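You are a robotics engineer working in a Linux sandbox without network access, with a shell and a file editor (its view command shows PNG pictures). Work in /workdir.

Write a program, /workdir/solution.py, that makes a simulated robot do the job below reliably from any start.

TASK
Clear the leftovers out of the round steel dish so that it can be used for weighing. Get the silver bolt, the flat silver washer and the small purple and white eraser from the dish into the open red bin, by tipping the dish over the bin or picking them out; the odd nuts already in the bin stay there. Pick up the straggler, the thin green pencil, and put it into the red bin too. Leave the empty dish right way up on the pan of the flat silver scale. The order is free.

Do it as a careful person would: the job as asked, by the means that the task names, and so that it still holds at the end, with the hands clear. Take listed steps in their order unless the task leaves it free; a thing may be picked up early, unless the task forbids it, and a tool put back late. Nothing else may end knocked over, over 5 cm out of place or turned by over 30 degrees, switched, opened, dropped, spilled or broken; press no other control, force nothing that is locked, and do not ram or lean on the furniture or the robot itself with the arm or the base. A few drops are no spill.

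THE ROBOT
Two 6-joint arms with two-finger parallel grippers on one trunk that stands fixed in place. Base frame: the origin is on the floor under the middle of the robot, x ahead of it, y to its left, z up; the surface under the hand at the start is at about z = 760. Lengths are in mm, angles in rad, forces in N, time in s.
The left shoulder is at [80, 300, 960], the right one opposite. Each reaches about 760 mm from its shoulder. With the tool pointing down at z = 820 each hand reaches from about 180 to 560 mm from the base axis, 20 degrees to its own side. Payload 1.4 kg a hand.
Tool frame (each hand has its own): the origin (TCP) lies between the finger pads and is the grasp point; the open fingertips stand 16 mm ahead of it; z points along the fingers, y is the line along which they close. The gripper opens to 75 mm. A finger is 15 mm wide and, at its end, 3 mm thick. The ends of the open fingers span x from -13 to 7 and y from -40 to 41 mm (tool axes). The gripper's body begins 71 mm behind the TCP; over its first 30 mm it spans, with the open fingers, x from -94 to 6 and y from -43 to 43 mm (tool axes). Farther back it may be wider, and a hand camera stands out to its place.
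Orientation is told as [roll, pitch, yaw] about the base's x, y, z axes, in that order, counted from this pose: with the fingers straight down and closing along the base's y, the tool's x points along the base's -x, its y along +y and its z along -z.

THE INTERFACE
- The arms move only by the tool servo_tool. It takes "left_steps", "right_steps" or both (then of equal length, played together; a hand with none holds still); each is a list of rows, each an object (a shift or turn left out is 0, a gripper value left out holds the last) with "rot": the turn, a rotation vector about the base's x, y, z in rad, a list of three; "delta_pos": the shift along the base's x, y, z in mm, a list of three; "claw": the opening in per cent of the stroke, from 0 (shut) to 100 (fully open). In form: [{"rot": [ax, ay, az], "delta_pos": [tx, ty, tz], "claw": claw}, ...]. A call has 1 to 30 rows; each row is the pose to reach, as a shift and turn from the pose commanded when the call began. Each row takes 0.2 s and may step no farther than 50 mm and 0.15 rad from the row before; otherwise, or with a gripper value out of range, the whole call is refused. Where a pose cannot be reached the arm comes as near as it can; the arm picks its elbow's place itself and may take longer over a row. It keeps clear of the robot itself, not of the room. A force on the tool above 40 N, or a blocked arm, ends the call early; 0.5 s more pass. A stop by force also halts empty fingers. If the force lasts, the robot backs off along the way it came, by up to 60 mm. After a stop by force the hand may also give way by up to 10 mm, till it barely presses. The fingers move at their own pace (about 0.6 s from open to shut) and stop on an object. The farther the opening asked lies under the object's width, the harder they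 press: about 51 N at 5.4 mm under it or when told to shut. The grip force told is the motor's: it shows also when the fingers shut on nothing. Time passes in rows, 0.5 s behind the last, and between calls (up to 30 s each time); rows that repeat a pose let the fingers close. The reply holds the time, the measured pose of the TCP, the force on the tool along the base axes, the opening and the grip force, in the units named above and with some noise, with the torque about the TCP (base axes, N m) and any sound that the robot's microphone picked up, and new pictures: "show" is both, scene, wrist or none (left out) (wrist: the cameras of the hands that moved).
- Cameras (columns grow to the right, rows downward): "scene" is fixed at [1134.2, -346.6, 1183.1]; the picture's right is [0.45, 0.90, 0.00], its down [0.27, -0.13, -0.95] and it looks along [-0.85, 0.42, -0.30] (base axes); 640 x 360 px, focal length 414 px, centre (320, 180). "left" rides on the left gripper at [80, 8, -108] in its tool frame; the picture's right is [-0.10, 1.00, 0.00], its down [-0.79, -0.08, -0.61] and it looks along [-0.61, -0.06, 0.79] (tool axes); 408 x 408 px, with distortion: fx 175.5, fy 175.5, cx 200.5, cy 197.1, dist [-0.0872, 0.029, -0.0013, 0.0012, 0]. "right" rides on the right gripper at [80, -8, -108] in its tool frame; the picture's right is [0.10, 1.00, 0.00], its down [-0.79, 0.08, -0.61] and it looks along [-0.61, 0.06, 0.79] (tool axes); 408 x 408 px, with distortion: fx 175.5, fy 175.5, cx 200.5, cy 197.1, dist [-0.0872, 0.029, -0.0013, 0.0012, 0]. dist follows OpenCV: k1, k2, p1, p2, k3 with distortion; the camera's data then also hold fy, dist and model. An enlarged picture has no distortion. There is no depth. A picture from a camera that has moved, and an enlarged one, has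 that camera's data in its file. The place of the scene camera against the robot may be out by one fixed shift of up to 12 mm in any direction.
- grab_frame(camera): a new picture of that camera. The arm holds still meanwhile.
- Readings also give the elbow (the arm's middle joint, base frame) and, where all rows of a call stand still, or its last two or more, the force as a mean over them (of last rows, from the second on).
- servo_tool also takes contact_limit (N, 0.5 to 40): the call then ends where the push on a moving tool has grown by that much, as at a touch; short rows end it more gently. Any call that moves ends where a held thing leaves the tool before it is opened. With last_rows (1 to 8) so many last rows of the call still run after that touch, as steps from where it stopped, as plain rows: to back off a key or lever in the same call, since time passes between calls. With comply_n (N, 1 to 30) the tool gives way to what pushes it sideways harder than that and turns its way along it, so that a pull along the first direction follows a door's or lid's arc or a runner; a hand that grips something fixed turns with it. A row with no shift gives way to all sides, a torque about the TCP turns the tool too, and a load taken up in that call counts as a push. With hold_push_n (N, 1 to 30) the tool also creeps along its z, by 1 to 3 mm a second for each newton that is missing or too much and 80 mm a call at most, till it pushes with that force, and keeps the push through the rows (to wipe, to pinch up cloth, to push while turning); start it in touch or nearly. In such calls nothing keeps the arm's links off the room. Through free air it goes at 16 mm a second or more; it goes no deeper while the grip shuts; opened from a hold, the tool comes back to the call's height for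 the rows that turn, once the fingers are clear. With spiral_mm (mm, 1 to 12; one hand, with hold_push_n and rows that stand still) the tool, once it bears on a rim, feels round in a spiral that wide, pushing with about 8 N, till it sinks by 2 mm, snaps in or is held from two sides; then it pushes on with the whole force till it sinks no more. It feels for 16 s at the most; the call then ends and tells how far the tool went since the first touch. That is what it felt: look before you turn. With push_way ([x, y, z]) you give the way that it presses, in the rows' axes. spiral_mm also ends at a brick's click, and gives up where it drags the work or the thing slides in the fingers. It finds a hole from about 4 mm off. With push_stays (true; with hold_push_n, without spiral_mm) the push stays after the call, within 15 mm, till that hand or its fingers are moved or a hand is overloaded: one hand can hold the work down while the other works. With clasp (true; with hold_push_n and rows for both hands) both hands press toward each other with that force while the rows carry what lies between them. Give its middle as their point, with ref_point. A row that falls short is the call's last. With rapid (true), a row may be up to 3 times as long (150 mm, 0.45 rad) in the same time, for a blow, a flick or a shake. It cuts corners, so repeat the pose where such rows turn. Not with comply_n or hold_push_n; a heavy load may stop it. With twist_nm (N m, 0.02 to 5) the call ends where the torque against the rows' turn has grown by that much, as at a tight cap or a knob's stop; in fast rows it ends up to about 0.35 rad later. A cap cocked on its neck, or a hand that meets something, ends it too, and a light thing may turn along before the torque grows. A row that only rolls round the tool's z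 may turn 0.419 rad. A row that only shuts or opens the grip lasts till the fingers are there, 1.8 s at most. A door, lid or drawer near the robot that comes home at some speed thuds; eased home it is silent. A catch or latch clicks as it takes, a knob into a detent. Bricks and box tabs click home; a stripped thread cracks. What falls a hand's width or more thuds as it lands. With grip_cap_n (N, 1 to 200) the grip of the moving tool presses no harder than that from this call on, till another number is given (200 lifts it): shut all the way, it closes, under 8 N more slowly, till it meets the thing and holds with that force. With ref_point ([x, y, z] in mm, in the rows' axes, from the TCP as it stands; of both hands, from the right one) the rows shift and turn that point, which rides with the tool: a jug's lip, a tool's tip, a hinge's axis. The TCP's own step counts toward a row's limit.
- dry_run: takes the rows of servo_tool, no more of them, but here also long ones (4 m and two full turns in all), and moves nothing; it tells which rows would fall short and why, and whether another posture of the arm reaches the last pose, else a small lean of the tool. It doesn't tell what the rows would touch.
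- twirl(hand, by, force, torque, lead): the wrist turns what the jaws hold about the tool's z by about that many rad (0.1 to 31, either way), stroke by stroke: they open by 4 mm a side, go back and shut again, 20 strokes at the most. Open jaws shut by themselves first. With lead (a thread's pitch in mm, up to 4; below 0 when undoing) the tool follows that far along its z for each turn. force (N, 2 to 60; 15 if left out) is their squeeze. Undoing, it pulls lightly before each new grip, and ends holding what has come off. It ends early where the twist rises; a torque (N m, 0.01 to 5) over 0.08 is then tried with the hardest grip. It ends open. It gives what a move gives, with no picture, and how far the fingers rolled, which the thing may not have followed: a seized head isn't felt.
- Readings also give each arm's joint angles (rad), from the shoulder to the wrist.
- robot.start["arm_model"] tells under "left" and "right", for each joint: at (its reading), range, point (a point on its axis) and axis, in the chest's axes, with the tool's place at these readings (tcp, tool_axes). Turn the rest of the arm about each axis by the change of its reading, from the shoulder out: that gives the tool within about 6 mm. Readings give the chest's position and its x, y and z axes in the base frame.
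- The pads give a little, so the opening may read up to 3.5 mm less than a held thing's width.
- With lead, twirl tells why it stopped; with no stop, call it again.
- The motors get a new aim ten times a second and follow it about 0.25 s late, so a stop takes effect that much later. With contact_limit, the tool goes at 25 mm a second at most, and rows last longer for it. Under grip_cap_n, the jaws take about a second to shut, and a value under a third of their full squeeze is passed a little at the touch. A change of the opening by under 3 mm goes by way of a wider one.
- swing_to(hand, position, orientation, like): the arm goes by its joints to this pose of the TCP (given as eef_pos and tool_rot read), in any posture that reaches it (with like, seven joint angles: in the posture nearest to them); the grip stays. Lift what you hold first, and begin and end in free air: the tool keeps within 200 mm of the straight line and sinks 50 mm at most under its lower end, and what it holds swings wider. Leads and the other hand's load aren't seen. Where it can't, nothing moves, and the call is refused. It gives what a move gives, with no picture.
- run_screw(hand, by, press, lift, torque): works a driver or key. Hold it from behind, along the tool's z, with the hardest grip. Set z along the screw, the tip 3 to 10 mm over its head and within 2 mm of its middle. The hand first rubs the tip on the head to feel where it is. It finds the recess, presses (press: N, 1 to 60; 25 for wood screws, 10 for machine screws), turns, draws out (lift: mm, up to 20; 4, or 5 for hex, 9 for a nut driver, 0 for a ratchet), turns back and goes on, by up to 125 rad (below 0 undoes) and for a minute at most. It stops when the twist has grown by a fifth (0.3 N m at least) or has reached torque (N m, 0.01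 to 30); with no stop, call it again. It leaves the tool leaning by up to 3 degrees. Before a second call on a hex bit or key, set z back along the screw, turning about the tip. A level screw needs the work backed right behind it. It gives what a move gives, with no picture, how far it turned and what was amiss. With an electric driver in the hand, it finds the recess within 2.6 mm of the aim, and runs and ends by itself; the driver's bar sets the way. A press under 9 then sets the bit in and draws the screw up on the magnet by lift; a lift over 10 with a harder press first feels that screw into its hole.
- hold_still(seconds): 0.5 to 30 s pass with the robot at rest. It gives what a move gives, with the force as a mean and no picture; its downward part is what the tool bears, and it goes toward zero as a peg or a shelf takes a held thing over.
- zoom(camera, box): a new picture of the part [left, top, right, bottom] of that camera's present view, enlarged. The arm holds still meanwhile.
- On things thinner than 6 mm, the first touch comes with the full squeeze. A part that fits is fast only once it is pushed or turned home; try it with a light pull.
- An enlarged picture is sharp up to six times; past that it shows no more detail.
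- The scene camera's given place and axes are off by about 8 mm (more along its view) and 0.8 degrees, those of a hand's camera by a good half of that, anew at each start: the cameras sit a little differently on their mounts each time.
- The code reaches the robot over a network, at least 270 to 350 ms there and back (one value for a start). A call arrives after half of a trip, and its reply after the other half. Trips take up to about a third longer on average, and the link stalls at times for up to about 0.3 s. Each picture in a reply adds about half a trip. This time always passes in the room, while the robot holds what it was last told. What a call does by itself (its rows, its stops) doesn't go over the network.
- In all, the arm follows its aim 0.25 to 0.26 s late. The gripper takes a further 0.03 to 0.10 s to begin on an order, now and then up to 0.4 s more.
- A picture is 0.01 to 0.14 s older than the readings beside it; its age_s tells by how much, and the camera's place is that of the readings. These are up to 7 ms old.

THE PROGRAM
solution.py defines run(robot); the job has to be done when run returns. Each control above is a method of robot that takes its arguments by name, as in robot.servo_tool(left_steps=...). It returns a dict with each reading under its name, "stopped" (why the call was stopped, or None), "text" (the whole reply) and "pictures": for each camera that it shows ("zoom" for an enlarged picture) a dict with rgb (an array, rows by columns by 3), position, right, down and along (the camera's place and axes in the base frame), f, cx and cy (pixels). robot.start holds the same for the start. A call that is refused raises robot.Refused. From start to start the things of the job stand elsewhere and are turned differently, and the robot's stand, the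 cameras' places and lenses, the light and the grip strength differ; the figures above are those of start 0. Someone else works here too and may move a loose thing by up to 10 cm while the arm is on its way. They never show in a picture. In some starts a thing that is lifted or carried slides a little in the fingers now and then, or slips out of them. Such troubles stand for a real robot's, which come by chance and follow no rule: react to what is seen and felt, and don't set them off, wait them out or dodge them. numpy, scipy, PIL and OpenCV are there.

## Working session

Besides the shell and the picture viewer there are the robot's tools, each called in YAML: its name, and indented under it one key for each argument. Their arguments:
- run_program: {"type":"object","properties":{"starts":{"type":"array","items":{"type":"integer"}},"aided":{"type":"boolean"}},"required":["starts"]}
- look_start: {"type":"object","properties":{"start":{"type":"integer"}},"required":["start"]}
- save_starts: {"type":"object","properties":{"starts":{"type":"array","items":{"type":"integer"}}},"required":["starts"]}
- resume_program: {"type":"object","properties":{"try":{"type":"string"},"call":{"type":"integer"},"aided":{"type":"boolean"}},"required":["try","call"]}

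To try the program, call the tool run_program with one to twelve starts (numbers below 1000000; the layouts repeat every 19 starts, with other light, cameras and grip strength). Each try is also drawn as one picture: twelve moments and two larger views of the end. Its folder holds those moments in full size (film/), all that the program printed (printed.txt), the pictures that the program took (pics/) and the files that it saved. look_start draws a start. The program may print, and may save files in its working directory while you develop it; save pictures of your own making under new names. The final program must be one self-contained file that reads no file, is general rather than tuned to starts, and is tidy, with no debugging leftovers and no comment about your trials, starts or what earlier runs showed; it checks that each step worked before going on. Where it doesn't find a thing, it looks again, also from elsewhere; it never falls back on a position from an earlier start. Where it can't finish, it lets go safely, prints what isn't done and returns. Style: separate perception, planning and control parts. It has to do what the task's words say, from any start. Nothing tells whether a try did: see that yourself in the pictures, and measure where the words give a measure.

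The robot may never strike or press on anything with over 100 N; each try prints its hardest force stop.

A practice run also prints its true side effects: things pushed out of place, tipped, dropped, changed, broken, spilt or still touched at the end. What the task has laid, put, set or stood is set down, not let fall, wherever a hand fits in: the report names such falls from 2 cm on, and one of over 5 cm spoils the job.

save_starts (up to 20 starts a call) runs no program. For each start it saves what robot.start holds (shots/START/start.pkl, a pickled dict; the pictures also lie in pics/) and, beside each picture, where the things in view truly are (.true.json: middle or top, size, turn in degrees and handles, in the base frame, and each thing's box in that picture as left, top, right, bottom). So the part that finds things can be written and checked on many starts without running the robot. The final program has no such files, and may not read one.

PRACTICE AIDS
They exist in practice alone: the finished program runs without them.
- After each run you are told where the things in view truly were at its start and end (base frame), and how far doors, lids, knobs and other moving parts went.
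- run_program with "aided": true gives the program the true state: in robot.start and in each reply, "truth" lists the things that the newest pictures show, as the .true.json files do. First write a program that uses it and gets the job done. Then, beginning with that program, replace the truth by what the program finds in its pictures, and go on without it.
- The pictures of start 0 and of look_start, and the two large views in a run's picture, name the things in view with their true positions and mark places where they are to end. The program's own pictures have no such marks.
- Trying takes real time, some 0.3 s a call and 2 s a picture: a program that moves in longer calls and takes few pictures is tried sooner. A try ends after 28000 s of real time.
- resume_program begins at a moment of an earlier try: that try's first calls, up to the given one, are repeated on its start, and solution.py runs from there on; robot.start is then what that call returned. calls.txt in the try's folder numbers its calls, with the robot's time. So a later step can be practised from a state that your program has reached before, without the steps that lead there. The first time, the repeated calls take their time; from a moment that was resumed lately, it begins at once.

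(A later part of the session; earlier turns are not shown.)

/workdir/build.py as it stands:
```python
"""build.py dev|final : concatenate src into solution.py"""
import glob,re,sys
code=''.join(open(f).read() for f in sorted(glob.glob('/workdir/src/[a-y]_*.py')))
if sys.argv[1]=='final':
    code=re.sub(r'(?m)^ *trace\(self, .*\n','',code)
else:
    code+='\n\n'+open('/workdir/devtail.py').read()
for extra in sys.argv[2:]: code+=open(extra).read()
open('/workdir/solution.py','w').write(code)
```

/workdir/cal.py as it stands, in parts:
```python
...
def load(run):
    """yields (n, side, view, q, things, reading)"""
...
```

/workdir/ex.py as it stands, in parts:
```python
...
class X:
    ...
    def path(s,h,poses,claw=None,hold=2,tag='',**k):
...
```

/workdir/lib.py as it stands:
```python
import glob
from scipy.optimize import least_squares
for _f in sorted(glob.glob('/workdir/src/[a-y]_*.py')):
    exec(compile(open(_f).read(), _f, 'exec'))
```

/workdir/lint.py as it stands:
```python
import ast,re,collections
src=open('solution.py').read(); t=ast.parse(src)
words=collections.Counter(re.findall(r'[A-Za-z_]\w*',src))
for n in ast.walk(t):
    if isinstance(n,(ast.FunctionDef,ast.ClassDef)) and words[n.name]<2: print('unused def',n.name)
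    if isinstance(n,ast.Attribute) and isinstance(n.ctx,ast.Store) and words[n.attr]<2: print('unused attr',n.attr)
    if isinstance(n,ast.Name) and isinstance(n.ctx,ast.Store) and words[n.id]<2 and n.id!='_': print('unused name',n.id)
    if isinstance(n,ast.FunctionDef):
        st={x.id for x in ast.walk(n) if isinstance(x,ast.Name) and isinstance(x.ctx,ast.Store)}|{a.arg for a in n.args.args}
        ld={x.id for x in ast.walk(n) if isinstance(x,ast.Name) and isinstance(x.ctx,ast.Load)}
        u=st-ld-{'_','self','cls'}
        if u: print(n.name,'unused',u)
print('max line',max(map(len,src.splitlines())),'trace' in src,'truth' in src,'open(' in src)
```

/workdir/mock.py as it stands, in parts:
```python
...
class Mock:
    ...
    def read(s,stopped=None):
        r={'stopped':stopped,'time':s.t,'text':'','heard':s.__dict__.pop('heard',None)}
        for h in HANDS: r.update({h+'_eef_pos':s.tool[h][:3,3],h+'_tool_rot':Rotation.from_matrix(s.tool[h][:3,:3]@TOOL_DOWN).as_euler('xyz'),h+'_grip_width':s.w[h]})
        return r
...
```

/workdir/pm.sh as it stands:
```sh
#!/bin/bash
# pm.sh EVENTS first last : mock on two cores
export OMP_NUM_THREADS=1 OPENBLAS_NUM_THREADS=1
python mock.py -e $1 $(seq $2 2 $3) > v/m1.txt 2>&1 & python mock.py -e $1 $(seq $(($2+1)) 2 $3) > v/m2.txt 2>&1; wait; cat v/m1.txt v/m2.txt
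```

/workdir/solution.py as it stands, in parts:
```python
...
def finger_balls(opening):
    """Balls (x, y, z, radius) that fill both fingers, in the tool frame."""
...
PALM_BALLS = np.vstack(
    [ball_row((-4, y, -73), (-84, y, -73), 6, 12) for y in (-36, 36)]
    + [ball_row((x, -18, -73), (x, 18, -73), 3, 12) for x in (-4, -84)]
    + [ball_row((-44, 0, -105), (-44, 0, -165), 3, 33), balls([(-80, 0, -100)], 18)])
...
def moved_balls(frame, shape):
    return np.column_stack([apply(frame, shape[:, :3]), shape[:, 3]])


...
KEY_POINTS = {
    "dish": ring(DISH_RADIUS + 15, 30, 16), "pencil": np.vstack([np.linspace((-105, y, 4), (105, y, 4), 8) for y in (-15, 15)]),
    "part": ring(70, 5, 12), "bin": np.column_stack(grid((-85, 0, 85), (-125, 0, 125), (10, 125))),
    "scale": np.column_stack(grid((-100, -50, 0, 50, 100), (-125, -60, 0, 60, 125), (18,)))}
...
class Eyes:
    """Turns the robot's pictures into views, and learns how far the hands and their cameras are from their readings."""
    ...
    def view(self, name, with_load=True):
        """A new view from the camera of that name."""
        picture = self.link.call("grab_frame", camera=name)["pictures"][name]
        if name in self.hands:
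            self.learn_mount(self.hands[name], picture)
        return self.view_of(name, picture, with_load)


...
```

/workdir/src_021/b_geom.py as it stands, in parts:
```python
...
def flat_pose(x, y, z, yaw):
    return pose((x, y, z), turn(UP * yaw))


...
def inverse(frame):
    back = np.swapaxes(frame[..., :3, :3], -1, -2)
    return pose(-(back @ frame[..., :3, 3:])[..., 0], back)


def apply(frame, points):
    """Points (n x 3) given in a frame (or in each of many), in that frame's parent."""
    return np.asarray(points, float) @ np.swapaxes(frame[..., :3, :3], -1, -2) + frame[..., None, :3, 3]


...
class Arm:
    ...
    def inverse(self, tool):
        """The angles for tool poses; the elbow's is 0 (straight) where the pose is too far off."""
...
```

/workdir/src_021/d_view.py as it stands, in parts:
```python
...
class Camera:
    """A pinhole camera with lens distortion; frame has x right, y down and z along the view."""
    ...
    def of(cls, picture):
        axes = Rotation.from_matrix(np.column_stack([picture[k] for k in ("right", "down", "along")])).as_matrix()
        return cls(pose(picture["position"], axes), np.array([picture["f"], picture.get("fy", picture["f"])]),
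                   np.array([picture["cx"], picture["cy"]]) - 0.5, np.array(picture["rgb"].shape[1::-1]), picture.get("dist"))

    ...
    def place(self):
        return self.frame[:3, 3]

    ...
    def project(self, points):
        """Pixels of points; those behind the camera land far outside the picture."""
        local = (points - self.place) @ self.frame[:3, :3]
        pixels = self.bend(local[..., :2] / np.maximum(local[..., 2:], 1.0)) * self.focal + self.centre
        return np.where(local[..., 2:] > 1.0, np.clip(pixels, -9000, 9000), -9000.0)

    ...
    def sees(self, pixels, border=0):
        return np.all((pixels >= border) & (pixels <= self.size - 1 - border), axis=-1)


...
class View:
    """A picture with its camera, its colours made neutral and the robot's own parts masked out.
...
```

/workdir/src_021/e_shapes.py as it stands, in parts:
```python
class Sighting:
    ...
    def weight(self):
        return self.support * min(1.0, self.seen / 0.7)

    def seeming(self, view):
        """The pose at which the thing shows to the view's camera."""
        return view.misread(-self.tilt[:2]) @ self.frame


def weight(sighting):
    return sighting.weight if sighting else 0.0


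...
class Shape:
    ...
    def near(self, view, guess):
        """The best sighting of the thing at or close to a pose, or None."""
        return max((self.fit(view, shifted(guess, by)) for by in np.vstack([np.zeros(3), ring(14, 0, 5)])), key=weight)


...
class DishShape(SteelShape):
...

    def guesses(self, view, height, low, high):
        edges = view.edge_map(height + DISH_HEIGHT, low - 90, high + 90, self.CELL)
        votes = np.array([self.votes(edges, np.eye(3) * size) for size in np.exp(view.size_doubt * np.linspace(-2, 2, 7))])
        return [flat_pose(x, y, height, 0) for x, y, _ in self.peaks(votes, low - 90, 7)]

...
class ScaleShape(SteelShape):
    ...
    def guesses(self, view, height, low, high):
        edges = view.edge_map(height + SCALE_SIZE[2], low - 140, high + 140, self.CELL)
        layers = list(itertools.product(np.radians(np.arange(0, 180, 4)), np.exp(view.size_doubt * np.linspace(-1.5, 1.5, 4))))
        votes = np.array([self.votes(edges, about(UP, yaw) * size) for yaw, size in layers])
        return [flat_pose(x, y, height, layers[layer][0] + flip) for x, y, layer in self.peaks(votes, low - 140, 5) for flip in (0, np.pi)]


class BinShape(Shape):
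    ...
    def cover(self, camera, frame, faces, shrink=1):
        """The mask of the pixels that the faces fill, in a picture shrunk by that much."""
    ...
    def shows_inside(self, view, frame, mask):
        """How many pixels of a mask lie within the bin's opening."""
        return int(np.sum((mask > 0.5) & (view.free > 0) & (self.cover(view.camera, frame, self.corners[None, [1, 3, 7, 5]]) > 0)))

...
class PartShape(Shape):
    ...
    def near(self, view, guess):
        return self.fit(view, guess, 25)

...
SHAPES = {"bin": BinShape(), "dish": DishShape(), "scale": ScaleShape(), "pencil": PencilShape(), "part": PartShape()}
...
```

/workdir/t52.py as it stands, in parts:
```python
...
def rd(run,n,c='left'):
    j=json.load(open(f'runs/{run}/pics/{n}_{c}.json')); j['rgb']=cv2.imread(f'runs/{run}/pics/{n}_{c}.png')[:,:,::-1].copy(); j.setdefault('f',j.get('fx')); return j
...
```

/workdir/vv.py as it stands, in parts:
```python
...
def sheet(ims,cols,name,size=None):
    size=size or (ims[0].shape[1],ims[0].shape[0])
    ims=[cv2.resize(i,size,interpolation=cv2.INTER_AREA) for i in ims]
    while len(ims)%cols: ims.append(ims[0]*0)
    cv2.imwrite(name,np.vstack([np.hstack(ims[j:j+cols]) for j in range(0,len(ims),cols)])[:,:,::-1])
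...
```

View /workdir/v/a.png

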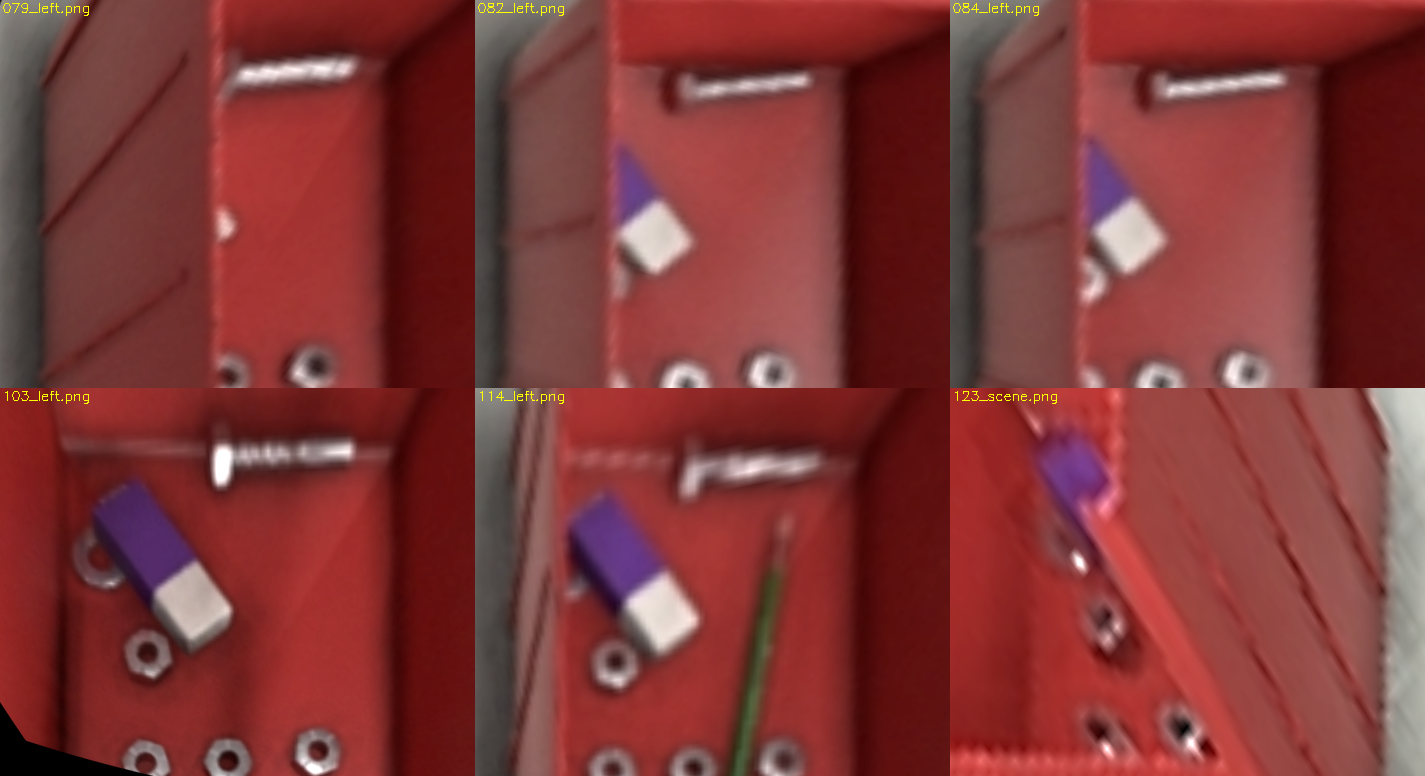

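```bash
cd /workdir && grep -n "purple" src/*.py | cut -c1-190; cat > t57.py <<'EOF'
"""old and new purple counts inside the bin's opening, for each saved hand picture"""
from lib import *
import json,os,glob,sys
BINS={'022_start120':(493,298,-114),'022_start121':(30,577,-49),'022_start122':(507,289,-146),'022_start123':(449,391,89),'022_start124':(601,406,2),'022_start125':(492,376,-158),'022_start126':(444,364,30),'022_start127':(459,378,171),'022_start128':(477,434,166),'022_start129':(449,402,163)}
for run,(x,y,yaw) in BINS.items():
    B=flat_pose(x,y,760,np.radians(yaw)); out=[]
    for f in sorted(glob.glob(f'runs/{run}/pics/*_left.png')):
        j=json.load(open(f[:-3]+'json')); j['rgb']=cv2.imread(f)[:,:,::-1].copy()
        if 'f' not in j: j['f']=j.get('fx')
        cam=Camera.of(j); e=apply(inverse(B),cam.place[None])[0]
        if abs(e[0])>230 or abs(e[1])>330 or e[2]<230: continue
        rgb=cv2.GaussianBlur(j['rgb'].astype(np.float32),(0,0),.7); top,low=rgb.max(2),rgb.min(2); plain=(top>70)&(top<245)&(top-low<.25*top)
        rgb*=1/np.median(rgb[plain]/rgb[plain].mean(1,keepdims=True),axis=0); r,g,b=np.moveaxis(rgb,-1,0)
        S=SHAPES['bin']; m=S.cover(cam,B,S.corners[None,[1,3,7,5]])>0
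        if m.sum()<2000: continue
        c=np.minimum(b-g,2.5*(r-g))/(b+15)>.2
        out.append('%s:%d/%d'%(os.path.basename(f)[:3],(c&(b>r)&m).sum(),(c&(b>.6*r)&m).sum()))
    print(run[-3:],' '.join(out))
EOF
python t57.py
```

```text
src/d_view.py:109:        self.purple = ((np.minimum(b - g, 2.5 * (r - g)) / (b + 15) > 0.2) & (b > r)).astype(np.float32)
src/e_shapes.py:171:        return apply(frame, floor[usable & ((detail > 0.03) | (sample(view.purple, pixels) > 0.5))])
src/e_shapes.py:360:    """A bolt, washer or eraser shows as a small lone patch with sharp edges, silver or purple, on the plain bench."""
src/e_shapes.py:371:        """The part that is nearest to a guess and within reach of it, or None. In a heap, only the purple stands out."""
src/e_shapes.py:375:        colours, purple, seen = sample(view.rgb, pixels) + 10, sample(view.purple, pixels) > 0.5, view.open_at(pixels)
src/e_shapes.py:377:        bright, filled = colours.max(axis=-1), self.solid(sharp | purple)
src/e_shapes.py:380:                for patch, frame in self.patches(filled, plane, guess, reach) if (silver | purple)[patch].mean() > 0.8]
src/e_shapes.py:382:                 or [Sighting(frame, 1.0, 1.0) for _, frame in self.patches(self.solid(purple), plane, guess, reach)])
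src/s_job.py:228:        """Whether the pencil's green or the eraser's purple shows in the bin, seen from up to three sides."""
src/s_job.py:232:            count = SHAPES["bin"].shows_inside(view, sighting.seeming(view), view.green > 0.085 if name == "pencil" else view.purple)
120 000:0/0 009:0/0 029:0/0 042:0/0 044:0/0 070:0/0 071:0/0 073:0/0 074:0/0 085:208/289 138:196/220
121 009:0/0 029:7/24 042:0/0 044:0/0 068:805/817 069:804/814 079:7/15 103:0/4 106:0/88 109:0/0
122 000:0/0 009:0/0 011:0/0 014:0/0 019:0/0 046:0/0 047:0/0 058:45/76 113:0/0 115:59/101 118:71/104 153:621/781 170:114/181 181:0/0 192:0/0
123 000:0/0 009:0/0 026:0/0 039:0/0 042:0/0 067:0/0 068:0/0 070:0/0 071:0/0 074:0/0 075:0/0 085:0/0 113:242/264
124 009:14/33 014:0/0 019:0/0 040:8/15 041:8/14 044:13/27 046:15/37 047:15/31 058:19/40 079:11/23 082:31/44 084:45/62 103:458/606 114:151/210
125 000:0/0 009:0/0 012:0/0 030:0/0 043:0/0 045:0/0 077:0/0 082:0/0 084:0/0 112:0/0 138:0/0 139:0/0 148:172/244 203:119/180
126 000:0/0 009:0/0 011:0/0 014:0/0 020:0/0 039:0/0 040:0/0 042:0/0 049:0/0 050:0/0 053:0/0 054:0/0 064:0/0 089:0/7 091:81/115 094:80/119 096:0/0 101:0/0 139:226/280 150:77/136
127 000:23/49 009:0/0 030:0/3 043:0/0 045:0/0 051:0/0 069:0/0 070:0/0 080:33/80 108:0/0 110:75/95
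128 000:0/0 009:0/0 027:0/0 040:0/0 043:0/0 070:0/0 071:0/0 081:0/0 133:273/307
129 000:0/0 009:0/0 029:0/0 042:0/0 044:0/0 079:0/0 102:0/0 103:0/0 113:156/203 137:168/200
```

View /workdir/runs/022_start125/film.png

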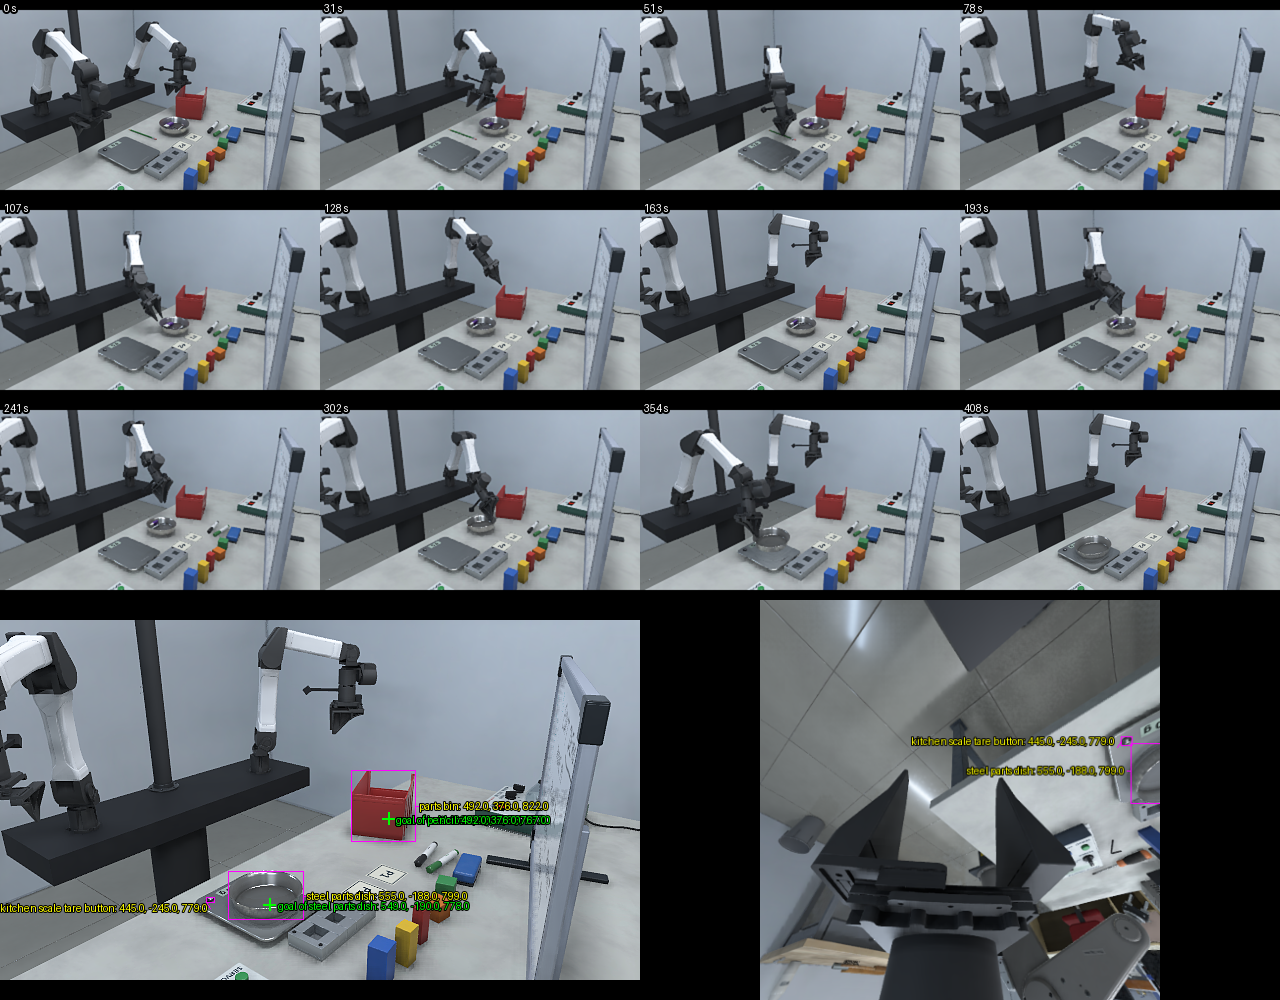

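```bash
cd /workdir && cat t52.py | head -20; grep -n "def cover" -A10 src/e_shapes.py; sed -n 88,96p src/d_view.py
```

```text
from dbg import *
import json
def rd(run,n,c='left'):
    j=json.load(open(f'runs/{run}/pics/{n}_{c}.json')); j['rgb']=cv2.imread(f'runs/{run}/pics/{n}_{c}.png')[:,:,::-1].copy(); j.setdefault('f',j.get('fx')); return j
s=pickle.load(open('shots/0/start.pkl','rb')); mount=inverse(rp(s,'left'))@Camera.of(s['pictures']['left']).frame
def hv(run,n,w=3.):
    sh=np.median([e for f in glob.glob(f'runs/{run}/pics/*_left.png') for p0 in [rd(run,f[-12:-9])] for e in [mount_error(p0,Camera.of(p0).frame@inverse(mount))] if e is not None],axis=0)
    p=rd(run,n); cam=Camera.of(p); tool=cam.frame@inverse(mount); cam=cam.at(tool@shifted(mount,sh))
    return p,View(p,cam,moved_balls(tool,np.vstack([finger_balls(w),PALM_BALLS])),Eyes.LATER_DOUBTS,tool)
if __name__=='__main__':
  ims=[]
  for n in('065','092'):
    p,v=hv('016_start104',n); best=None
    for o in(-1,):
      for lean in(48,):
        g0=Planner.rim_grip(Planner,o,np.radians(lean)); g,sup=SHAPES['dish'].fit_held(v,g0); tip=apply(g,[(0,0,16)])[0]
        print(n,o,lean,'%.2f r%.0f h%.0f'%(sup,np.hypot(*tip[:2]),tip[2]),np.degrees(turn_vector((inverse(g)@g0)[:3,:3])).round(0))
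        if best is None or sup>best[0]: best=(sup,g)
    im=p['rgb'].copy(); t4.draw(im,v.camera,{'dish':v.tool@inverse(best[1])}); ims.append(cv2.resize(im[:260,100:],None,fx=2,fy=2))
  sheet(ims,2,'v/a.png')
210:    def cover(self, camera, frame, faces, shrink=1):
211-        """The mask of the pixels that the faces fill, in a picture shrunk by that much."""
212-        mask = np.zeros(camera.size[::-1] // shrink, np.uint8)
213-        share = np.arange(4)[:, None] / 4
214-        rims = (faces[:, :, None] * (1 - share) + np.roll(faces, -1, axis=1)[:, :, None] * share).reshape(len(faces), -1, 3)
215-        for rim in camera.project(apply(frame, rims)):
216-            rim = rim[rim[:, 0] > -9000]
217-            if len(rim) > 2:
218-                cv2.fillPoly(mask, [np.round((rim + 0.5) / shrink * 4 - 2).astype(np.int32)], 1, shift=2)
219-        return mask
220-
class View:
    """A picture with its camera, its colours made neutral and the robot's own parts masked out.

    doubts tell by how much the camera's tilt and height, and so the things' sizes, may be off; tool is the hand that carries it.
    """

    def __init__(self, picture, camera, robot_balls, doubts, tool=None):
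        self.camera, self.tool = camera, tool
        self.pivot = camera.place if tool is None else tool[:3, 3]
```

```bash
cd /workdir && python - <<'EOF'
p='src/d_view.py'; s=open(p).read()
old="        self.purple = ((np.minimum(b - g, 2.5 * (r - g)) / (b + 15) > 0.2) & (b > r)).astype(np.float32)\n"
new="""        self.purple_on_red = (np.minimum(b - g, 2.5 * (r - g)) / (b + 15) > 0.2) & (b > 0.6 * r)
        self.purple = (self.purple_on_red & (b > r)).astype(np.float32)
"""
assert old in s; open(p,'w').write(s.replace(old,new))
p='src/e_shapes.py'; s=open(p).read()
old=s[s.index('        """How many pixels of a mask lie within the bin'):s.index('    def guesses(self, view, height, low, high):\n        red, free')]
new='''        """How many pixels of a mask lie within the bin's opening, away from its rim."""
        opening = cv2.erode(self.cover(view.camera, frame, self.corners[None, [1, 3, 7, 5]]), np.ones((5, 5)))
        return int(np.sum(mask & (view.free > 0) & (opening > 0)))

'''
open(p,'w').write(s.replace(old,new))
p='src/s_job.py'; s=open(p).read()
old='''            count = SHAPES["bin"].shows_inside(view, sighting.seeming(view), view.green > 0.085 if name == "pencil" else view.purple)
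'''
new='''            colour = view.green > 0.085 if name == "pencil" else view.purple_on_red
            count = SHAPES["bin"].shows_inside(view, sighting.seeming(view), colour)
'''
assert old in s; open(p,'w').write(s.replace(old,new))
EOF
python build.py dev; cat > t58.py <<'EOF'
from t52 import *
import os
BINS={'022_start120':(493,298,-114),'022_start121':(30,577,-49),'022_start122':(507,289,-146),'022_start123':(449,391,89),'022_start124':(601,406,2),'022_start125':(492,376,-158),'022_start126':(444,364,30),'022_start127':(459,378,171),'022_start128':(477,434,166),'022_start129':(449,402,163)}
for run,(x,y,yaw) in list(BINS.items())[int(sys.argv[1])::2]:
    B=flat_pose(x,y,760,np.radians(yaw)); out=[]; S=SHAPES['bin']
    for f in sorted(glob.glob(f'runs/{run}/pics/*_left.png')):
        n=os.path.basename(f)[:3]; p=rd(run,n); cam=Camera.of(p); e=apply(inverse(B),cam.place[None])[0]
        if abs(e[0])>260 or abs(e[1])>330 or e[2]<200 or cam.sees(cam.project(apply(B,KEY_POINTS['bin']))).mean()<.9: continue
        tool=cam.frame@inverse(mount); v=View(p,cam,moved_balls(tool,np.vstack([finger_balls(75),PALM_BALLS])),Eyes.LATER_DOUBTS,tool)
        s=S.near(v,B)
        if weight(s)<.3: continue
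        fr=s.seeming(v); full=(S.cover(cam,fr,S.corners[None,[1,3,7,5]])>0)&(v.free>0)
        out.append('%s:p%d/%d g%d/%d'%(n,((v.purple>.5)&full).sum(),S.shows_inside(v,fr,v.purple_on_red),((v.green>.085)&full).sum(),S.shows_inside(v,fr,v.green>.085)))
    print(run[-3:],' | '.join(out),flush=True)
EOF
export OMP_NUM_THREADS=1; (python t58.py 0 & python t58.py 1; wait) | sort; cp final_021.py solution.py
```

```text
120 009:p0/0 g0/0 | 042:p0/0 g46/46 | 044:p0/0 g77/77 | 138:p196/220 g63/63
121 042:p0/0 g123/123 | 044:p0/0 g118/118 | 103:p0/4 g90/90 | 106:p0/88 g93/93 | 109:p0/0 g0/0
122 000:p0/0 g0/0 | 009:p2/0 g0/0 | 014:p0/0 g0/0 | 113:p0/0 g0/0 | 118:p71/104 g0/0 | 181:p0/0 g139/139
123 000:p0/0 g0/0 | 009:p0/0 g0/0 | 039:p0/0 g95/95 | 042:p0/0 g69/69 | 113:p242/264 g88/88
124 009:p14/13 g98/78 | 014:p0/0 g0/0 | 044:p9/2 g0/0 | 079:p10/0 g0/0 | 082:p39/35 g3/0 | 084:p54/48 g3/0
125 009:p0/0 g0/0 | 043:p0/0 g69/69 | 045:p0/0 g27/27 | 077:p0/0 g37/37 | 084:p0/0 g24/23 | 112:p0/0 g0/0 | 203:p119/180 g118/118
126 000:p0/0 g0/0 | 009:p0/0 g0/0 | 014:p0/0 g0/0 | 042:p0/0 g2/0 | 045:p0/0 g0/0 | 089:p0/0 g0/0 | 091:p81/115 g0/0 | 094:p80/119 g0/0 | 150:p77/136 g81/81
127 000:p0/0 g11/11 | 009:p0/0 g0/0 | 043:p0/0 g133/124 | 045:p0/0 g125/125 | 051:p0/0 g0/0 | 108:p0/0 g52/52 | 110:p75/95 g118/118
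128 000:p0/0 g0/0 | 027:p0/0 g488/477 | 043:p0/0 g63/63 | 133:p273/307 g43/43
129 009:p0/0 g0/0 | 029:p0/0 g680/668 | 042:p0/0 g75/75 | 044:p0/0 g59/59 | 079:p0/0 g38/38 | 137:p168/200 g68/68
```

```bash
cd /workdir && cat > t59.py <<'EOF'
from t52 import *
ims=[]
for run,n,(x,y,yaw) in (('022_start124','009',(601,406,2)),('022_start127','000',(459,378,171))):
    B=flat_pose(x,y,760,np.radians(yaw)); S=SHAPES['bin']; p=rd(run,n); cam=Camera.of(p); tool=cam.frame@inverse(mount)
    v=View(p,cam,moved_balls(tool,np.vstack([finger_balls(75),PALM_BALLS])),Eyes.LATER_DOUBTS,tool); s=S.near(v,B); fr=s.seeming(v)
    m=S.cover(cam,fr,S.corners[None,[1,3,7,5]]); im=p['rgb'].copy(); im[(m>0)&(v.green>.085)]=(0,255,0); im[(m>0)&v.purple_on_red]=(255,0,255)
    cv2.drawContours(im,cv2.findContours(m,cv2.RETR_EXTERNAL,cv2.CHAIN_APPROX_NONE)[0],-1,(255,255,0)); ims.append(cv2.resize(im[:280,40:360],None,fx=2,fy=2)); print(s.weight)
sheet(ims,2,'v/a.png')
EOF
python t59.py; sed -n 188,209p src/e_shapes.py
```

```text
0.673507861461303
0.4448875535513126
            return 0.0
        marked = 0.8 if len(display) < 12 else np.clip(0.4 + (display.mean() - np.median(face)) / 0.04, 0.4, 1)
        return np.clip(np.mean(np.abs(face) < 0.05) / 0.85, 0, 1) ** 2 * marked

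    def guesses(self, view, height, low, high):
        edges = view.edge_map(height + SCALE_SIZE[2], low - 140, high + 140, self.CELL)
        layers = list(itertools.product(np.radians(np.arange(0, 180, 4)), np.exp(view.size_doubt * np.linspace(-1.5, 1.5, 4))))
        votes = np.array([self.votes(edges, about(UP, yaw) * size) for yaw, size in layers])
        return [flat_pose(x, y, height, layers[layer][0] + flip) for x, y, layer in self.peaks(votes, low - 140, 5) for flip in (0, np.pi)]


class BinShape(Shape):
    """The bin is fitted by the outline of the red patch that it makes."""

    corners = np.array([(x * (BIN_SIZE[0] / 2 - BIN_TAPER * (1 - z)), y * (BIN_SIZE[1] / 2 - BIN_TAPER * (1 - z)), z * BIN_SIZE[2])
                        for x, y, z in itertools.product((-1, 1), (-1, 1), (0, 1))])
    lip = corners[[0, 4]] + (corners[[1, 5]] - corners[[0, 4]]) * BIN_FRONT / BIN_SIZE[2]
    outline = Outline([corners[[0, 1, 3, 7, 5, 4, 6, 2, 0, 4]], corners[[2, 3]], corners[[6, 7]], lip], 8)
    FACES = np.array([np.vstack([corners[[4, 0]], lip]), corners[[0, 1, 3, 2]], corners[[4, 5, 7, 6]],
                      corners[[2, 3, 7, 6]], corners[[0, 2, 6, 4]]])
    LABEL = np.array([[(-55, -116, 28), (55, -116, 28), (55, -116, 55), (-55, -116, 55)]], float)
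```

View /workdir/v/a.png

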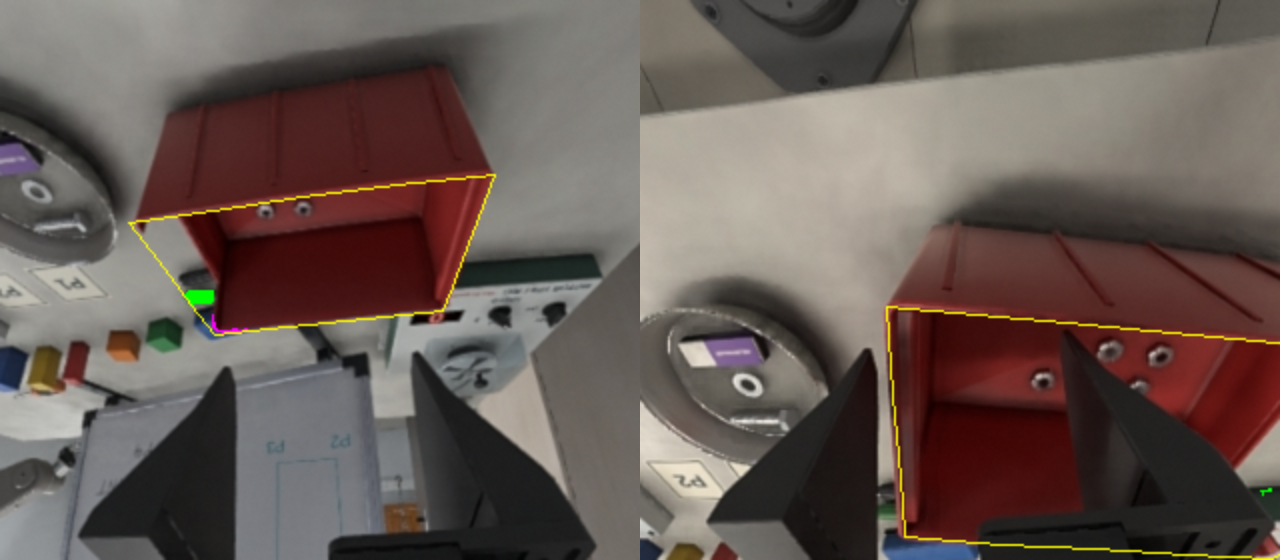

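```bash
cd /workdir && python - <<'EOF'
p='src/e_shapes.py'; s=open(p).read()
old=s[s.index('        """How many pixels of a mask lie within the bin'):s.index('    def guesses(self, view, height, low, high):\n        red, free')]
new='''        """How many pixels of a mask lie within the bin's opening, before its floor or walls and away from its rim."""
        inside = self.cover(view.camera, frame, self.corners[None, [1, 3, 7, 5]]) & self.cover(view.camera, frame, self.FACES)
        return int(np.sum(mask & (view.free > 0) & (cv2.erode(inside, np.ones((5, 5))) > 0)))

'''
open(p,'w').write(s.replace(old,new))
EOF
python build.py dev; export OMP_NUM_THREADS=1; (python t58.py 0 & python t58.py 1; wait) | sort; grep -n "shows_inside" mock.py | cut -c1-200; cp final_021.py solution.py
```

```text
120 009:p0/0 g0/0 | 042:p0/0 g46/46 | 044:p0/0 g77/77 | 138:p196/220 g63/63
121 042:p0/0 g123/123 | 044:p0/0 g118/118 | 103:p0/4 g90/90 | 106:p0/88 g93/93 | 109:p0/0 g0/0
122 000:p0/0 g0/0 | 009:p2/0 g0/0 | 014:p0/0 g0/0 | 113:p0/0 g0/0 | 118:p71/104 g0/0 | 181:p0/0 g139/139
123 000:p0/0 g0/0 | 009:p0/0 g0/0 | 039:p0/0 g95/95 | 042:p0/0 g69/69 | 113:p242/264 g88/88
124 009:p14/4 g98/0 | 014:p0/0 g0/0 | 044:p9/2 g0/0 | 079:p10/0 g0/0 | 082:p39/35 g3/0 | 084:p54/48 g3/0
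125 009:p0/0 g0/0 | 043:p0/0 g69/69 | 045:p0/0 g27/27 | 077:p0/0 g37/37 | 084:p0/0 g24/23 | 112:p0/0 g0/0 | 203:p119/180 g118/118
126 000:p0/0 g0/0 | 009:p0/0 g0/0 | 014:p0/0 g0/0 | 042:p0/0 g2/0 | 045:p0/0 g0/0 | 089:p0/0 g0/0 | 091:p81/115 g0/0 | 094:p80/119 g0/0 | 150:p77/136 g81/81
127 000:p0/0 g11/0 | 009:p0/0 g0/0 | 043:p0/0 g133/117 | 045:p0/0 g125/125 | 051:p0/0 g0/0 | 108:p0/0 g52/52 | 110:p75/95 g118/118
128 000:p0/0 g0/0 | 027:p0/0 g488/343 | 043:p0/0 g63/63 | 133:p273/307 g43/43
129 009:p0/0 g0/0 | 029:p0/0 g680/499 | 042:p0/0 g75/75 | 044:p0/0 g59/59 | 079:p0/0 g38/38 | 137:p168/200 g68/68
78:    B.shows_inside=lambda view,f,mask:300*(M.inside('bin',M.T['pencil'][:3,3],BIN_SIZE) if mask.dtype==bool else not M.full); B.overlap=lambda view,f,*a: 1-np.linalg.norm((f-M.T['bin'])[:2,3])/100
```

```bash
cd /workdir && sed -i 's/if mask.dtype==bool else not M.full/if mask is not view.purple_on_red else not M.full/' mock.py && python build.py dev >/dev/null && ./pm.sh none 0 7 && python build.py final && python lint.py; grep -c trace solution.py; mkdir -p src_023 && cp src/* src_023/ && cp solution.py final_023.py; diff final_021.py final_023.py
```

```text
0 ok 164s/10 
2 ok 197s/11 
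4 ok 160s/16 
6 ok 170s/11 
1 ok 171s/12 
3 ok 171s/10 
5 ok 199s/11 
7 ok 158s/13 
showing unused {'frame', 'view'}
guesses unused {'high', 'low'}
max line 139 False False False
0
361c361,362
<         self.purple = ((np.minimum(b - g, 2.5 * (r - g)) / (b + 15) > 0.2) & (b > r)).astype(np.float32)
---
>         self.purple_on_red = (np.minimum(b - g, 2.5 * (r - g)) / (b + 15) > 0.2) & (b > 0.6 * r)
>         self.purple = (self.purple_on_red & (b > r)).astype(np.float32)
660,661c661,663
<         """How many pixels of a mask lie within the bin's opening."""
<         return int(np.sum((mask > 0.5) & (view.free > 0) & (self.cover(view.camera, frame, self.corners[None, [1, 3, 7, 5]]) > 0)))
---
>         """How many pixels of a mask lie within the bin's opening, before its floor or walls and away from its rim."""
>         inside = self.cover(view.camera, frame, self.corners[None, [1, 3, 7, 5]]) & self.cover(view.camera, frame, self.FACES)
>         return int(np.sum(mask & (view.free > 0) & (cv2.erode(inside, np.ones((5, 5))) > 0)))
1654c1656,1657
<             count = SHAPES["bin"].shows_inside(view, sighting.seeming(view), view.green > 0.085 if name == "pencil" else view.purple)
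---
>             colour = view.green > 0.085 if name == "pencil" else view.purple_on_red
>             count = SHAPES["bin"].shows_inside(view, sighting.seeming(view), colour)
```

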